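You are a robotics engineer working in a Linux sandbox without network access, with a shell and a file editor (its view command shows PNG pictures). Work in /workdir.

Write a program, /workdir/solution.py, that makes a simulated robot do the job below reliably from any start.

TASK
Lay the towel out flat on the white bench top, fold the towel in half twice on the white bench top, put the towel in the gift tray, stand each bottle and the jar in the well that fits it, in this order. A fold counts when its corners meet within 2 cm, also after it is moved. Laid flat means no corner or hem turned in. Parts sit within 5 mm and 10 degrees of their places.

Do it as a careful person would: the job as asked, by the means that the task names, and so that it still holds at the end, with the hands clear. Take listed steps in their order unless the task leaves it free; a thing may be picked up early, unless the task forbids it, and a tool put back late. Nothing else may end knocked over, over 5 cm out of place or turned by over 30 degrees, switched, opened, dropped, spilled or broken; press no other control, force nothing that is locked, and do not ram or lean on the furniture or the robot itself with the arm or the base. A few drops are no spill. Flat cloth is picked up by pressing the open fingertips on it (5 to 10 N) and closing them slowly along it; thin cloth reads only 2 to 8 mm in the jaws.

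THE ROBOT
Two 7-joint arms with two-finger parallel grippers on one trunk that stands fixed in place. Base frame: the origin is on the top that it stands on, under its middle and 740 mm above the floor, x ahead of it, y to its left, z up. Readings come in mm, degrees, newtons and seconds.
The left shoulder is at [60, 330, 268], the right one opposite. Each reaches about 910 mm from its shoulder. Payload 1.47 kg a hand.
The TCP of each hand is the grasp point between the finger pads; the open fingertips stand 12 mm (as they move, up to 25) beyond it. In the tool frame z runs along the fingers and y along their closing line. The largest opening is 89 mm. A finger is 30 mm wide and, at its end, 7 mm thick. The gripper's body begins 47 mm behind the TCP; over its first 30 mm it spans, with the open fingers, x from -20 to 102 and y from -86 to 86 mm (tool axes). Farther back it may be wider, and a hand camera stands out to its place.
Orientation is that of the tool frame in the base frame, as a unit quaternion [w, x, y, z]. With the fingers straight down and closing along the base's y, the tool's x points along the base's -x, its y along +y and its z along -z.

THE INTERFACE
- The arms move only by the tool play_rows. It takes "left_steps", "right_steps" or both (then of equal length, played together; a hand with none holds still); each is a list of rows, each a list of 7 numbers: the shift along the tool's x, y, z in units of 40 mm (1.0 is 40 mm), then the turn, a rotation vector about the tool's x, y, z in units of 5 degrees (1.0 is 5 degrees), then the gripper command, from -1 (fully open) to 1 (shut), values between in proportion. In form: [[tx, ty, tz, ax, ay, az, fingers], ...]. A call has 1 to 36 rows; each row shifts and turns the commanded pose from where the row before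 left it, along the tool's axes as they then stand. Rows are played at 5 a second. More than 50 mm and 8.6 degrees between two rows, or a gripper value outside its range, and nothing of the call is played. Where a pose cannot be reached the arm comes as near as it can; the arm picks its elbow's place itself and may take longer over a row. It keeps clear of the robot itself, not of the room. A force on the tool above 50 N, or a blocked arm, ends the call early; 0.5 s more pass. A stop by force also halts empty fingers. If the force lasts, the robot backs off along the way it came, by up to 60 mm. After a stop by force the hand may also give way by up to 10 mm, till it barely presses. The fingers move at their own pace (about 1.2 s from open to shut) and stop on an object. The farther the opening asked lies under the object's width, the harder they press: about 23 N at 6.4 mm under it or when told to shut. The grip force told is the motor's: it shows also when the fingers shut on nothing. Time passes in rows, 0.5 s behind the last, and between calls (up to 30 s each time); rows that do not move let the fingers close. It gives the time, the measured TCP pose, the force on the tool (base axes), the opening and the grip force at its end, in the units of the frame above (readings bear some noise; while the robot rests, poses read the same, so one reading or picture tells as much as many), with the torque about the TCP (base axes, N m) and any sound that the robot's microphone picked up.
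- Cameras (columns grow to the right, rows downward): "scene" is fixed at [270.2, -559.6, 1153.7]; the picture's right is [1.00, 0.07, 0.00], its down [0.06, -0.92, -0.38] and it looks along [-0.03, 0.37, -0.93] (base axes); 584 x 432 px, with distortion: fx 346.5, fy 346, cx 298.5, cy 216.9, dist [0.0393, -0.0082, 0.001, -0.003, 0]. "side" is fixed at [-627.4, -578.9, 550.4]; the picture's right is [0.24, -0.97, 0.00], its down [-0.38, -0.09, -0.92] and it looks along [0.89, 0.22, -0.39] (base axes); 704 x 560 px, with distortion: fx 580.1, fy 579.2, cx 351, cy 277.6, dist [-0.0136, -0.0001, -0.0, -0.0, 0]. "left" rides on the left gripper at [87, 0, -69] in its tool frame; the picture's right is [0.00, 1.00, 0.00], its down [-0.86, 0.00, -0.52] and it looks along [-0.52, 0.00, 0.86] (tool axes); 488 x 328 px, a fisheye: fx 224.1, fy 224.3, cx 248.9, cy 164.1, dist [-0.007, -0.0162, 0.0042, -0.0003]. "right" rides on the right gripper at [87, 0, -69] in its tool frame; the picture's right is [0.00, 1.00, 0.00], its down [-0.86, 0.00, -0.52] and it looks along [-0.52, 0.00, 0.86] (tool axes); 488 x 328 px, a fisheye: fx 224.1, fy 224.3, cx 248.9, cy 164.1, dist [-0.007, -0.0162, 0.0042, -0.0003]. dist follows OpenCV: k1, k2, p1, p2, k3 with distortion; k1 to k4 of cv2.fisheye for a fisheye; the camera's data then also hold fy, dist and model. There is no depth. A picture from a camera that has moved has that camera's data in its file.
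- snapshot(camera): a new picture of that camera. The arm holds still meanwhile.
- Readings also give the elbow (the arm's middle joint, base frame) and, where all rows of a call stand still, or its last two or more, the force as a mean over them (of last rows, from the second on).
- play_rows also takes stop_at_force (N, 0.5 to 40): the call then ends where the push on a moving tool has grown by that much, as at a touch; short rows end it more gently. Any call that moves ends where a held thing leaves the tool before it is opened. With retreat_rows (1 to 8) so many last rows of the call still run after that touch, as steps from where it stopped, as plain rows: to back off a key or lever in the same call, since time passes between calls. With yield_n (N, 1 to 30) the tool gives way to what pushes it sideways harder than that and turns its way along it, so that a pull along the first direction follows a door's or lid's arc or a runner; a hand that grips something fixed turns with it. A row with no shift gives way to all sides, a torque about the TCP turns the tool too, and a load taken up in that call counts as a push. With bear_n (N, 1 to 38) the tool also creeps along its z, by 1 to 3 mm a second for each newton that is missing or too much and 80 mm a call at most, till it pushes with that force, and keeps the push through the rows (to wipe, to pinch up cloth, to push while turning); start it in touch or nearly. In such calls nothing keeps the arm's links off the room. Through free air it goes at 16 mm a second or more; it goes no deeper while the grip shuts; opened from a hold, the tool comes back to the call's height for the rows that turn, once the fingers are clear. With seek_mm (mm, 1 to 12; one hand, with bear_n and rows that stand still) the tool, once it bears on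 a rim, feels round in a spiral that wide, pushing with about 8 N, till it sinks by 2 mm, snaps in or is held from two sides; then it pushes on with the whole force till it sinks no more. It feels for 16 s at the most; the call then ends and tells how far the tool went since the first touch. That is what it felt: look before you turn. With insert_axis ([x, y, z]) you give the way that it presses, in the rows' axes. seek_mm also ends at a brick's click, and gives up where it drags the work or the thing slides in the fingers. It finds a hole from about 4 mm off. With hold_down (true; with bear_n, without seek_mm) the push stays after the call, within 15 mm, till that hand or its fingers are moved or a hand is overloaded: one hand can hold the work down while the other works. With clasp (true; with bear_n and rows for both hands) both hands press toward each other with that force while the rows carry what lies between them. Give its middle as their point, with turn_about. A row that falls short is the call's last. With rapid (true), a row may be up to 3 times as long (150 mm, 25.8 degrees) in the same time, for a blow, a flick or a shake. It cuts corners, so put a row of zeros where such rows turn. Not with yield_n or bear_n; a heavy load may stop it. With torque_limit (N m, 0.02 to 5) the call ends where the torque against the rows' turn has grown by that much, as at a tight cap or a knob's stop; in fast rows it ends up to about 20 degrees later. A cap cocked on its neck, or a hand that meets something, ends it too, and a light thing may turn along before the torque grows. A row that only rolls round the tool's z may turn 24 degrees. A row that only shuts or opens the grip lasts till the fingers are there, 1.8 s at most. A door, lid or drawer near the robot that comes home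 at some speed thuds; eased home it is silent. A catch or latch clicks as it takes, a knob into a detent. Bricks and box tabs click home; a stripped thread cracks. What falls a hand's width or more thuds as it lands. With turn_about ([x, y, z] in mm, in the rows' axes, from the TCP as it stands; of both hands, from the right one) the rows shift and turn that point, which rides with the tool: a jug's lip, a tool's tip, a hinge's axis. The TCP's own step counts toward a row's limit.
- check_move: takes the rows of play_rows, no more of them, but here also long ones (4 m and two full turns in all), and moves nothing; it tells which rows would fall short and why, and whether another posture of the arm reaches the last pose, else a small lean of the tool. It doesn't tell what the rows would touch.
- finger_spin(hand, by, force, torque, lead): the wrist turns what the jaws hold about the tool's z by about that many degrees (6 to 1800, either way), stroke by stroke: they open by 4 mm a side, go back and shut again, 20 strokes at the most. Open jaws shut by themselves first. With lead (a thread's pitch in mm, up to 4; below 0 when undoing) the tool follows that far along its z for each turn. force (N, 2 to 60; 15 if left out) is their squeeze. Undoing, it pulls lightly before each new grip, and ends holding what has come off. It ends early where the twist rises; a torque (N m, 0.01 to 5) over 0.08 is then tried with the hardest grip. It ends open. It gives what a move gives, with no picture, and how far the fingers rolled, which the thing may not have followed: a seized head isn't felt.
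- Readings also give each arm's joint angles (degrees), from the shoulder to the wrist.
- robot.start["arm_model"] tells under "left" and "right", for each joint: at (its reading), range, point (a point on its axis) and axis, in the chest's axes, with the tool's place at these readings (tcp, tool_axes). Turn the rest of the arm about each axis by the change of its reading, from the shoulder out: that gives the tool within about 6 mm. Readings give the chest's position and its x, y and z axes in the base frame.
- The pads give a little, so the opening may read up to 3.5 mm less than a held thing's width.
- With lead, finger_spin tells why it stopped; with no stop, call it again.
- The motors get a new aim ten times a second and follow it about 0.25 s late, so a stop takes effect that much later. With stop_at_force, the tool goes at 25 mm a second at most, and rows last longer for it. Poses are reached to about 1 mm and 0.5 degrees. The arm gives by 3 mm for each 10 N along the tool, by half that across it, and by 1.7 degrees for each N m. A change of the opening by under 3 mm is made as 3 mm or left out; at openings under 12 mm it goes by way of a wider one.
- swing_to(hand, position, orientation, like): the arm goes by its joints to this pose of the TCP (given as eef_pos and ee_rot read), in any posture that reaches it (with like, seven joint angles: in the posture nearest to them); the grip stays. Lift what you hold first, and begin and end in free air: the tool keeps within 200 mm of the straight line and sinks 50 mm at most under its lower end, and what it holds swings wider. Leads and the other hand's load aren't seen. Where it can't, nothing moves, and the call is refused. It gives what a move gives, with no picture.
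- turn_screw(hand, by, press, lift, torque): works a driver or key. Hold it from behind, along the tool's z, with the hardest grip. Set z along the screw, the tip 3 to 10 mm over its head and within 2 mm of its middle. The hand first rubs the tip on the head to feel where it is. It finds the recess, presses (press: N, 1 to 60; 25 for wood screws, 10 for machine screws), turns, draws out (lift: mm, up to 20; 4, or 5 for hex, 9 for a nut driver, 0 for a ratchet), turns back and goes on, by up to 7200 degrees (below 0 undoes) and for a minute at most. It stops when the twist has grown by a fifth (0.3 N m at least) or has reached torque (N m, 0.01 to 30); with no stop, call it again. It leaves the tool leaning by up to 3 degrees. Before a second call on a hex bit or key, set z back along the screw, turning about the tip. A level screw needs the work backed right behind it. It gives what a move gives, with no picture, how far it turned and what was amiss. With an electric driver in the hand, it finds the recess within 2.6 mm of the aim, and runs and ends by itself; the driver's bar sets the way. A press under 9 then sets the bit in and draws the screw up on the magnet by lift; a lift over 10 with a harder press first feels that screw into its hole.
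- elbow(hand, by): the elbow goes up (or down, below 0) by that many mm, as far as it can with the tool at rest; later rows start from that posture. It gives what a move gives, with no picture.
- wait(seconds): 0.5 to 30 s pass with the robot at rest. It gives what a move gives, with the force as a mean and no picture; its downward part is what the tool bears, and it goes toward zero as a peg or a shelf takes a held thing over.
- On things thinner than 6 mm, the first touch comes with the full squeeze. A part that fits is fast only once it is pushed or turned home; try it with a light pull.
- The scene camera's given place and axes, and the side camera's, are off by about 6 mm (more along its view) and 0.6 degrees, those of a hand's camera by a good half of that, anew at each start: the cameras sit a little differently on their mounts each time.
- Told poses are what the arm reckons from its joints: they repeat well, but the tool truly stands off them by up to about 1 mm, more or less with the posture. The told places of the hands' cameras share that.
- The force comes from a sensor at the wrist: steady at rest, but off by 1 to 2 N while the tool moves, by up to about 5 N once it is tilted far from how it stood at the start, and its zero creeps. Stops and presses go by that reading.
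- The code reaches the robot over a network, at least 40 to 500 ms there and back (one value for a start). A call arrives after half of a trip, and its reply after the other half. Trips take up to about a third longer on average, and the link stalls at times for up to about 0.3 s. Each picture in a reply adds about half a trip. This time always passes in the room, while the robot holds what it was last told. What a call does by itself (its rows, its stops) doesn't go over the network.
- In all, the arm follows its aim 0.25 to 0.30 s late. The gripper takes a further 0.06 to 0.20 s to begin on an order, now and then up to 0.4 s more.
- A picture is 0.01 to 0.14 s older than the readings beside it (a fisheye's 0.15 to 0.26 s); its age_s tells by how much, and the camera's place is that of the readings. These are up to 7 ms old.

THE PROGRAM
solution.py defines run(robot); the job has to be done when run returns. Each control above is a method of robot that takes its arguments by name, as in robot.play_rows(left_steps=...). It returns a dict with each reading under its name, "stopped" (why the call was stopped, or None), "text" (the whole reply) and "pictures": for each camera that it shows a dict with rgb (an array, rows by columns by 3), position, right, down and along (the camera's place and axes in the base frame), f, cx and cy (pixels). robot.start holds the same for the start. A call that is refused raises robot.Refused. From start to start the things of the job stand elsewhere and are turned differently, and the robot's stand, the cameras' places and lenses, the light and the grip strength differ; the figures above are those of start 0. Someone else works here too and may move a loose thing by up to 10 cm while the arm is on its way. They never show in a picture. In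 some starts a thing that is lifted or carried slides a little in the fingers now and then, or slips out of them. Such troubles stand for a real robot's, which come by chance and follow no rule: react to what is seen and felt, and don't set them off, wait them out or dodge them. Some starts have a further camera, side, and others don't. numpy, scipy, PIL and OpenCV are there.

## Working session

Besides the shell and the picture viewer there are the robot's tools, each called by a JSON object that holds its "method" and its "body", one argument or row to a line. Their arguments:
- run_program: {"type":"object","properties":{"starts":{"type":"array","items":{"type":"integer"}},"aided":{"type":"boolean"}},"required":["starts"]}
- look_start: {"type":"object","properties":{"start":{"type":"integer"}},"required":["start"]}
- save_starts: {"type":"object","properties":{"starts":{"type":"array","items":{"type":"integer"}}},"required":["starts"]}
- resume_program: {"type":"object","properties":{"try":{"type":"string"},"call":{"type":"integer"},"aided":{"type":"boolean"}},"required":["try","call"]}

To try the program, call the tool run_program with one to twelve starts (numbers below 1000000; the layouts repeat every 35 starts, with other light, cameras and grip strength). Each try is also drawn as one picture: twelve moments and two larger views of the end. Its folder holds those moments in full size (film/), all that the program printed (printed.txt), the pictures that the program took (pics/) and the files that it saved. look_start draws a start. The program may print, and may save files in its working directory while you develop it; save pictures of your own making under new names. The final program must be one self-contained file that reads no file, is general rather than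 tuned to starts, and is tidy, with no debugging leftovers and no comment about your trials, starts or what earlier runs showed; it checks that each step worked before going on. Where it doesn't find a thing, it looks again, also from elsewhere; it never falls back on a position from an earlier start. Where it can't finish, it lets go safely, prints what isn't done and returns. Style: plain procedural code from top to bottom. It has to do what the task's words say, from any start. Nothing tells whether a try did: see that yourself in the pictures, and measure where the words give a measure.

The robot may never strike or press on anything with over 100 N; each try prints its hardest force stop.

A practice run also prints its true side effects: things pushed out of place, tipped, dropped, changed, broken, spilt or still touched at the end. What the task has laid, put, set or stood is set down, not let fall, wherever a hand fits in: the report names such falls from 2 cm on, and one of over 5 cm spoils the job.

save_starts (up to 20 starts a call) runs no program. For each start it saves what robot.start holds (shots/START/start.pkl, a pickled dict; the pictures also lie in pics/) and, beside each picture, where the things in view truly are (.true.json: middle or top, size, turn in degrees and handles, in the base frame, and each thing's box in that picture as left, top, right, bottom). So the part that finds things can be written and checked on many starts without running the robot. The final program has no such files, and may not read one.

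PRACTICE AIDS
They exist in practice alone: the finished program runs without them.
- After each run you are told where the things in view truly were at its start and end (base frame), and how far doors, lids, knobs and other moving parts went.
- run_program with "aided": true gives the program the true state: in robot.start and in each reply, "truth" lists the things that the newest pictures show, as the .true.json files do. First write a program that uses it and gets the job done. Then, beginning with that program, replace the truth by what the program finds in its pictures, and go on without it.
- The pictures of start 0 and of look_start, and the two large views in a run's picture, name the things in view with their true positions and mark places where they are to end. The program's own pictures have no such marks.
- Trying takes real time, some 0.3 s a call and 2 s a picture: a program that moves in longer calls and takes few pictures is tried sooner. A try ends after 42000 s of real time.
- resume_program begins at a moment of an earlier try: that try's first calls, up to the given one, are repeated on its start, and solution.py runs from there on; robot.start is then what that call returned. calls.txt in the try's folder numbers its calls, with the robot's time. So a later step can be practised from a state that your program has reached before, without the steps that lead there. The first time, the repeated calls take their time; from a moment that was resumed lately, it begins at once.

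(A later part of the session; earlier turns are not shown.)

View /workdir/view/a.png

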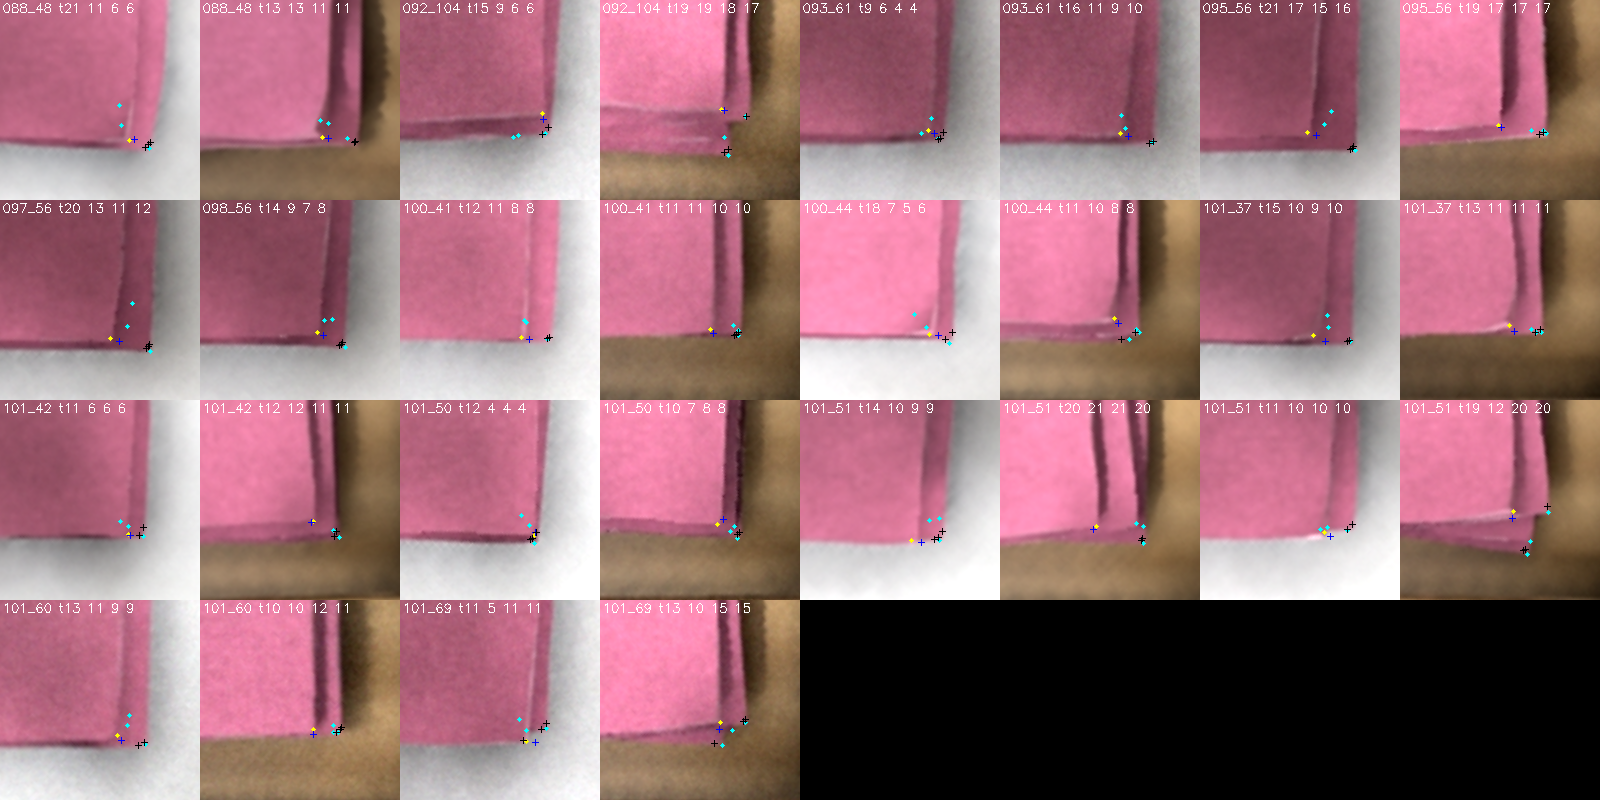

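```bash
cd /workdir && wc -l src/*.py && ls tools dev
```

```text
   80 src/p0_head.py
  282 src/p1_motion.py
   91 src/p2_vision.py
  132 src/p3_towel_vision.py
  200 src/p4_things.py
  349 src/p5_flatten.py
  124 src/p6_fold.py
  211 src/p7_packet.py
  340 src/p8_containers.py
   43 src/p9_run.py
 1852 total
dev:
drop.py
e1.py
e10.py
e11.py
e12.py
e13.py
e14.py
e15.py
e16.py
e17.py
e18.py
e19.py
e2.py
e20.py
e21.py
e22.py
e23.py
e24.py
e25.py
e26.py
e27.py
e28.py
e29.py
e3.py
e30.py
e31.py
e32.py
e33.py
e34.py
e35.py
e36.py
e37.py
e38.py
e39.py
e4.py
e40.py
e41.py
e42.py
e5.py
e6.py
e7.py
e8.py
e9.py
f0.py
h0.py
hooks.py
lib0.py
mk.sh
p6_twohand.py
p7_old.py
res.sh
src_077
var.sh
vis0.py

tools:
batch.sh
calls.py
centre.py
centre2.py
common.py
crop1.py
crops.py
cv.py
elb.py
endview.py
flatc.py
last.sh
mont.py
obsview.py
off.py
pics.py
stag.py
stag2.py
sub.py
summ.py
summ2.py
sweep.py
sweep1.py
vplane.py
```

```bash
cd /workdir && cat src/p0_head.py src/p1_motion.py
```

```text
"""Lay a towel out flat, fold it twice, put it in the gift tray and stand two bottles and a jar in their wells.

Lengths are in mm and angles in degrees, in the base frame. A hand's pose is (x, y, z, yaw, pitch, roll): with pitch and
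roll at zero the fingers point down and the tool's x, the side of its camera, points along yaw.
"""
import itertools

import cv2
import numpy as np
from scipy.ndimage import gaussian_filter1d, maximum_filter1d, median_filter
from scipy.optimize import least_squares
from scipy.spatial.transform import Rotation

HANDS = ("left", "right")
OTHER = {"left": "right", "right": "left"}
SIDE = {"left": 1, "right": -1}
SHOULDER = {"left": np.array([60.0, 330.0, 268.0]), "right": np.array([60.0, -330.0, 268.0])}
CAMERA_ON_TOOL = np.array([87.0, 0.0, -69.0])
WIDEST = 88.8
# Balls (x, y, z, radius in the tool frame) that enclose the fingers, the body, the wrist and the camera.
HAND_BALLS = np.array([[0, 22, 0, 24], [0, -22, 0, 24], [0, 42, -60, 40], [0, -42, -60, 40], [0, 0, -115, 56],
                       [0, 0, -175, 52], [0, 0, -245, 62], [87, 0, -69, 33], [62, 0, -112, 25]], float)

BENCH_SIZE = (800.0, 1280.0)
BENCH_FROM_TRAY = (-40.0, 350.0)
BACK_WALL, END_WALL = 420.0, -790.0     # from the bench's middle to the walls behind it and at its right end
TRAY_SHAPE = (350.0, 205.0, 1.0)
TRAY_HEIGHT, TRAY_FLOOR = 26.0, 5.0
TRAY_SIDE, RIM_INSIDE = 102.5, 96.5     # across the tray, from its middle to its rim's outer and inner faces
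BAY_ALONG, BAY_END = -32.0, 105.0       # along the tray, from its middle to the towel bay's middle and far end
WELLS_ALONG, WELL_PLAY = 140.0, 2.0
# Shapes are (length, width, corner radius). The skirt is the cap's height and colour its colour; shade weighs red,
# green and blue so that the body stands out; grip is the height at which the TCP takes the container.
CONTAINERS = {
    "conditioner bottle": {"body": (32, 32, 16), "cap": (24, 24, 12), "height": 88, "skirt": 16, "grip": 56,
                           "colour": "teal", "shade": (0.4, 0, -1.4)},
    "jar": {"body": (46, 46, 23), "cap": (46, 46, 23), "height": 46, "skirt": 12, "grip": 49,
            "colour": "teal", "shade": (0, 1, 0)},
    "shampoo bottle": {"body": (38, 26, 3), "cap": (36, 24, 9), "height": 102, "skirt": 18, "grip": 74,
                       "colour": "purple", "shade": (-1, 0, 0)}}
TOWEL_LONG, TOWEL_SHORT = 440.0, 272.0
TOWEL_DIAGONAL = float(np.hypot(TOWEL_LONG, TOWEL_SHORT))

# What the program knows so far: the robot, its newest readings, the openings asked for and the places found.
known = {}


class Trouble(Exception):
    """A step that cannot be done."""


# ---------------------------------------------------------------- plane geometry

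def wrap(angle):
    return (angle + 180) % 360 - 180


def unit(v):
    return v / (np.linalg.norm(v) + 1e-9)


def heading(v):
    return float(np.degrees(np.arctan2(v[1], v[0])))


def direction(angle):
    return np.array([np.cos(np.radians(angle)), np.sin(np.radians(angle))])


def to_base(frame, along, across):
    """A point given in a frame (x, y, angle), in the base frame."""
    return np.asarray(frame[:2]) + np.multiply.outer(along, direction(frame[2])) \
        + np.multiply.outer(across, direction(frame[2] + 90))


def to_frame(frame, points):
    d = np.asarray(points)[..., :2] - frame[:2]
    return d @ direction(frame[2]), d @ direction(frame[2] + 90)


# ---------------------------------------------------------------- moving the arms

def tool_axes(angles):
    yaw, pitch, roll = np.moveaxis(np.asarray(angles, float), -1, 0)
    return Rotation.from_euler("ZYX", np.stack([yaw, -pitch, roll + 180], -1), degrees=True).as_matrix()


def bearing(hand, point):
    return heading(np.asarray(point[:2]) - SHOULDER[hand][:2])


def unwound(hand, point, yaw):
    """The value of this yaw that the wrist reaches without passing its end stop."""
    return bearing(hand, point) + wrap(yaw - bearing(hand, point))


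def pose_of(hand):
    reading = known["reading"]
    w, x, y, z = reading[hand + "_ee_rot"]
    yaw, pitch, roll = Rotation.from_quat([x, y, z, w]).as_euler("ZYX", degrees=True)
    point = reading[hand + "_eef_pos"]
    by_joints = bearing(hand, point) + SIDE[hand] * reading[hand + "_joint angles"][6]
    return np.array([*point, by_joints + wrap(yaw - by_joints), -pitch, wrap(roll - 180)])


def gap_of(hand):
    return known["reading"][hand + "_finger_gap"]


def force_on(hand):
    reading = known["reading"]
    return np.array(reading.get(hand + "_mean force", reading[hand + "_contact_force"]))


def pose(point, z, yaw, pitch=0.0, roll=0.0):
    return np.array([point[0], point[1], z, yaw, pitch, roll], float)


def at_height(p, z):
    return np.array([p[0], p[1], z, *p[3:]])


def balls_at(poses):
    poses = np.atleast_2d(poses)
    return poses[:, None, :3] + np.einsum("nij,bj->nbi", tool_axes(poses[:, 3:]), HAND_BALLS[:, :3])


def arm_balls(hand, poses):
    """The centres of the hand's balls, followed by four along the forearm with the elbow up."""
    balls = balls_at(poses)
    wrist = balls[:, 6] - SHOULDER[hand]
    outward = wrist * [1, 1, 0] / np.linalg.norm(wrist[:, :2], axis=1, keepdims=True)
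    wrist = wrist - 76 * outward
    length = np.linalg.norm(wrist, axis=1, keepdims=True)
    rise = np.arcsin(wrist[:, 2:] / length) + np.arccos(np.clip((length - 34670 / length) / 595, -1, 1))
    elbow = 298 * (np.cos(rise) * outward + np.sin(rise) * [0, 0, 1])
    forearm = SHOULDER[hand] + elbow[:, None] + np.linspace(0, 1, 4)[:, None] * (wrist - elbow)[:, None]
    return np.concatenate([balls, forearm], axis=1)


def hand_clearance(left_poses, right_poses):
    radii = np.concatenate([HAND_BALLS[:, 3], np.full(4, 62.0)])
    apart = np.linalg.norm(arm_balls("left", left_poses)[:, :, None] - arm_balls("right", right_poses)[:, None], axis=-1)
    return (apart - radii[:, None] - radii).min()


def reach_margin(hand, poses):
    """How far these poses are inside the arm's reach and the wrist's range.

    Fingers that point away from the shoulder swing the elbow aside, and there is less room for that toward the mast.
    """
    poses = np.atleast_2d(poses)
    fingers = tool_axes(poses[:, 3:])[:, :, 2]
    flange = poses[:, :3] - 246.6 * fingers - SHOULDER[hand]
    along = (flange * fingers).sum(1)
    wrist = np.hypot(along, np.linalg.norm(flange - along[:, None] * fingers, axis=1) - 76)
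    outward = np.degrees(np.arctan2(flange[:, 1], flange[:, 0]))
    away, aside = ((fingers[:, :2] * direction(outward + turn).T).sum(1) for turn in (0, -90 * SIDE[hand]))
    return min((645 - wrist).min(), 3 * (wrist - 134).min(), (np.hypot(flange[:, 0], flange[:, 1]) - 140).min(),
               3 * (168 - abs(poses[:, 3] - outward)).min(), 300 * (0.35 + np.clip(aside, 0, 0.3) - away).min())


def wall_distance(points):
    """How far points are from the nearer of the walls behind the bench and at its right end, once these are known."""
    if "bench" not in known:
        return np.full(np.shape(points)[:-1], np.inf)
    along, across = to_frame(known["bench"], points)
    return np.minimum(BACK_WALL - along, across - END_WALL)


def room_margin(hand, poses):
    """How far the hand stays from the mast, the two arms' columns and the walls, and the elbow from the walls."""
    arm, radii = arm_balls(hand, poses), HAND_BALLS[:, 3]
    balls, elbow = arm[:, :len(radii)], arm[:, len(radii)]
    margins = [np.hypot(balls[..., 0], balls[..., 1]) - 70 - radii, wall_distance(balls) - radii, wall_distance(elbow) - 90]
    for column in HANDS:
        thickness = np.where(balls[..., 2] < 130, 65, 75 if column == hand else 115)
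        margins.append(np.linalg.norm(balls[..., :2] - SHOULDER[column][:2], axis=-1) - thickness - radii)
    return min(margin.min() for margin in margins)


def in_rows(ways, step=45.0, turn=8.0):
    """Cut each hand's list of poses into rows of limited length; the hands pass their poses together."""
    count = max(len(way) for way in ways.values())
    ways = {hand: list(way) + [way[-1]] * (count - len(way)) for hand, way in ways.items()}
    rows = {hand: [] for hand in ways}
    for k in range(1, count):
        legs = {hand: way[k] - way[k - 1] for hand, way in ways.items()}
        n = max(int(np.ceil(max(np.linalg.norm(leg[:3]) / step, np.linalg.norm(leg[3:]) / turn, 1)))
                for leg in legs.values())
        for hand, leg in legs.items():
            rows[hand] += [ways[hand][k - 1] + leg * (i + 1) / n for i in range(n)]
    return {hand: np.array(r) for hand, r in rows.items()}


def with_start(start, ways):
    return {hand: [start[hand], *way] for hand, way in ways.items()}


def way_margin(ways):
    """The least margin along planned ways: to the limits of reach, to the room and to the other hand, parked or not."""
    rows = in_rows({hand: [way[0], *way] for hand, way in ways.items()}, 60, 15)
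    margin = min(min(reach_margin(hand, r), room_margin(hand, r)) for hand, r in rows.items())
    return min(margin, hand_clearance(*(rows[hand] if hand in rows else parked(hand) for hand in HANDS)) - 15)


def as_steps(hand, poses, gaps):
    poses = np.vstack([pose_of(hand), poses])
    axes = tool_axes(poses[:, 3:])
    shifts = np.einsum("nji,nj->ni", axes[:-1], np.diff(poses[:, :3], axis=0)) / 40
    turns = Rotation.from_matrix(axes[:-1].transpose(0, 2, 1) @ axes[1:]).as_rotvec(degrees=True) / 5
    return np.column_stack([shifts, turns, np.clip(1 - 2 * np.asarray(gaps) / WIDEST, -1, 1)]).tolist()


def reachable(hand, poses):
    """Whether the robot itself finds that the hand can go through these poses from where it is."""
    rows = in_rows({hand: [pose_of(hand), *poses]}, 200, 40)[hand]
    steps = as_steps(hand, rows, np.full(len(rows), known["gap"][hand]))
    return "every row is in reach" in known["robot"].check_move(**{hand + "_steps": steps})["text"]


def play(rows, gaps=None, **options):
    """Play up to 36 poses for each hand, with an opening for each. Returns why it stopped early, or None."""
    count = len(next(iter(rows.values())))
    left, right = (rows.get(hand, pose_of(hand)) for hand in HANDS)
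    if hand_clearance(left, right) < min(5, hand_clearance(pose_of("left"), pose_of("right")) - 2):
        raise Trouble("the hands would meet")
    gaps = {hand: np.broadcast_to((gaps or {}).get(hand, known["gap"][hand]), count) for hand in rows}
    steps = {hand + "_steps": as_steps(hand, rows[hand], gaps[hand]) for hand in rows}
    known["reading"] = known["robot"].play_rows(**steps, **options)
    known["gap"].update({hand: g[-1] for hand, g in gaps.items()})
    fell_short = "out of reach" in known["reading"]["text"]
    return known["reading"]["stopped"] or ("a pose was out of reach" if fell_short else None)


def let_slip(stopped):
    return stopped is not None and "left the tool" in stopped


def elbow_swing(hand, rows):
    """For an arm that stands by a wall or ends near its column, how much turning has moved its elbow by each row."""
    poses = np.vstack([pose_of(hand), rows])
    turning = abs(np.diff(poses[:, 3])) + abs(np.diff([bearing(hand, p) for p in poses]))
    cramped = wall_distance(SHOULDER[hand]) < 380 or np.linalg.norm(rows[-1, :2] - SHOULDER[hand][:2]) < 270
    return np.cumsum(turning) * cramped


def keep_elbow_in(hand):
    """Raise an elbow that has swung far aside or toward a wall."""
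    reading, plain = known["reading"], arm_balls(hand, pose_of(hand))[0, len(HAND_BALLS)]
    near_wall = wall_distance(reading[hand + "_elbow"]) < min(150, wall_distance(plain) - 20)
    if near_wall or abs(reading[hand + "_joint angles"][2]) > 28 and pose_of(hand)[2] > 120:
        known["reading"] = known["robot"].elbow(hand=hand, by=200)


def move(ways, gaps=None, step=45.0, **options):
    """Move each hand in straight lines through its list of poses. Returns why it stopped early, or None."""
    rows = in_rows({hand: [pose_of(hand), *way] for hand, way in ways.items()}, step)
    while len(next(iter(rows.values()))):
        swings = {hand: elbow_swing(hand, r)[:36] for hand, r in rows.items()}
        count = max(1, min((swing < 60).sum() for swing in swings.values()))
        stopped = play({hand: r[:count] for hand, r in rows.items()}, gaps, **options)
        if stopped:
            return stopped
        for hand in rows:
            if swings[hand][count - 1] > 15:
                keep_elbow_in(hand)
        rows = {hand: r[count:] for hand, r in rows.items()}
    return None


def go(ways, gaps=None, step=45.0):
    """Move through free air to the end, even if the fingers feel something leave them."""
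    stopped = move(ways, gaps, step)
    for _ in range(3):
        if let_slip(stopped):
            stopped = move({hand: rest_of(way, pose_of(hand)) for hand, way in ways.items()}, gaps, step)
    if stopped:
        raise Trouble("an arm was stopped: " + stopped)


def rest_of(way, now):
    """The poses of a way that still lie ahead."""
    for k in range(1, len(way)):
        a, b = way[k - 1][:3], way[k][:3]
        if np.linalg.norm(now[:3] - a) + np.linalg.norm(b - now[:3]) < np.linalg.norm(b - a) + 3:
            return way[k:]
    return way


def set_fingers(gaps, rows=3):
    play({hand: np.tile(pose_of(hand), (rows, 1)) for hand in gaps},
         {hand: np.linspace(known["gap"][hand], gap, rows + 1)[1:] for hand, gap in gaps.items()})


def off_the_wall(p):
    """A pose, moved toward the bench's front if the hand would be too near to the wall behind it."""
    if "bench" not in known:
        return p
    excess = (to_frame(known["bench"], balls_at(p))[0] + HAND_BALLS[:, 3]).max() - BACK_WALL + 10
    return pose(p[:2] - max(excess, 0) * direction(known["bench"][2]), *p[2:])


def way_between(hand, start, goal, height):
    """Up to a safe height, across, clear of the arm's own column and of the wall, and down to the goal."""
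    if np.allclose(start, goal, atol=3):
        return [goal]
    column = SHOULDER[hand][:2]
    first, last = at_height(start, max(start[2], height)), at_height(goal, max(goal[2], height))
    middle = (first + last) / 2
    least = min(300, (np.linalg.norm(first[:2] - column) + np.linalg.norm(last[:2] - column)) / 2 + 40)
    if np.linalg.norm(middle[:2] - column) < least - 45:
        middle[:2] = column + least * direction((bearing(hand, first) + bearing(hand, last)) / 2)
    straight = [*np.linspace(first, middle, 5)[1:], *np.linspace(middle, last, 5)[1:-1]]
    bent = [off_the_wall(p) for p in straight]
    return [first, *([middle] if np.allclose(straight, bent) else bent), last, goal]


def parked(hand):
    """A pose as far out to the hand's own side as the walls allow, or close in while these are not known."""
    if hand not in known["places"]:
        poses = [pose(SHOULDER[hand][:2] + radius * direction(turn * SIDE[hand]), 380, yaw * SIDE[hand])
                 for turn, radius, yaw in ((45, 290, 0), (20, 260, -20), (0, 215, -75), (-25, 230, -75))]
        if "bench" not in known:
            return poses[-1]
        known["places"][hand] = max(poses, key=lambda p: min(room_margin(hand, p), 15))
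    return known["places"][hand]


def unwind(hand):
    """Bring an empty arm whose first and third joints have wound up against each other back to its plain posture."""
    if abs(known["reading"][hand + "_joint angles"][2]) < 30:
        return
    if pose_of(hand)[2] < 220:
        go({hand: [at_height(pose_of(hand), 230)]})
    reading, here = known["reading"], pose_of(hand)
    joints, outward = reading[hand + "_joint angles"], bearing(hand, here)
    plain = [-SIDE[hand] * outward, joints[1] * np.cos(np.radians(joints[2])), 0, joints[3], 0, joints[5],
             SIDE[hand] * (here[3] - outward)]
    try:
        known["reading"] = known["robot"].swing_to(hand=hand, position=list(reading[hand + "_eef_pos"]),
                                                   orientation=list(reading[hand + "_ee_rot"]), like=list(map(float, plain)))
    except known["robot"].Refused:
        pass


def travel(goals, gaps=None, height=170.0):
    """Bring the hands to their goals, or else aside, over everything on the bench and clear of each other."""
    start = {hand: pose_of(hand) for hand in HANDS}
    end = {hand: goals.get(hand, parked(hand)) for hand in HANDS}
    stops = [dict(zip(HANDS, pair)) for pair in itertools.product(*((end[h], parked(h), start[h]) for h in HANDS))]
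    needed = min(15, *(hand_clearance(stop["left"], stop["right"]) - 1 for stop in (start, end)))
    best = (-np.inf, None)
    for between in itertools.chain(*(itertools.permutations(stops[1:-1], n) for n in range(3))):
        route = [start, *between, end]
        legs = [{hand: way_between(hand, a[hand], b[hand], height) for hand in HANDS} for a, b in zip(route, route[1:])]
        best = max(best, (min(hand_clearance(*in_rows(with_start(a, leg)).values()) for a, leg in zip(route, legs)), legs),
                   key=lambda entry: entry[0])
        if best[0] >= needed:
            break
    for leg in best[1]:
        go(leg, gaps)
```

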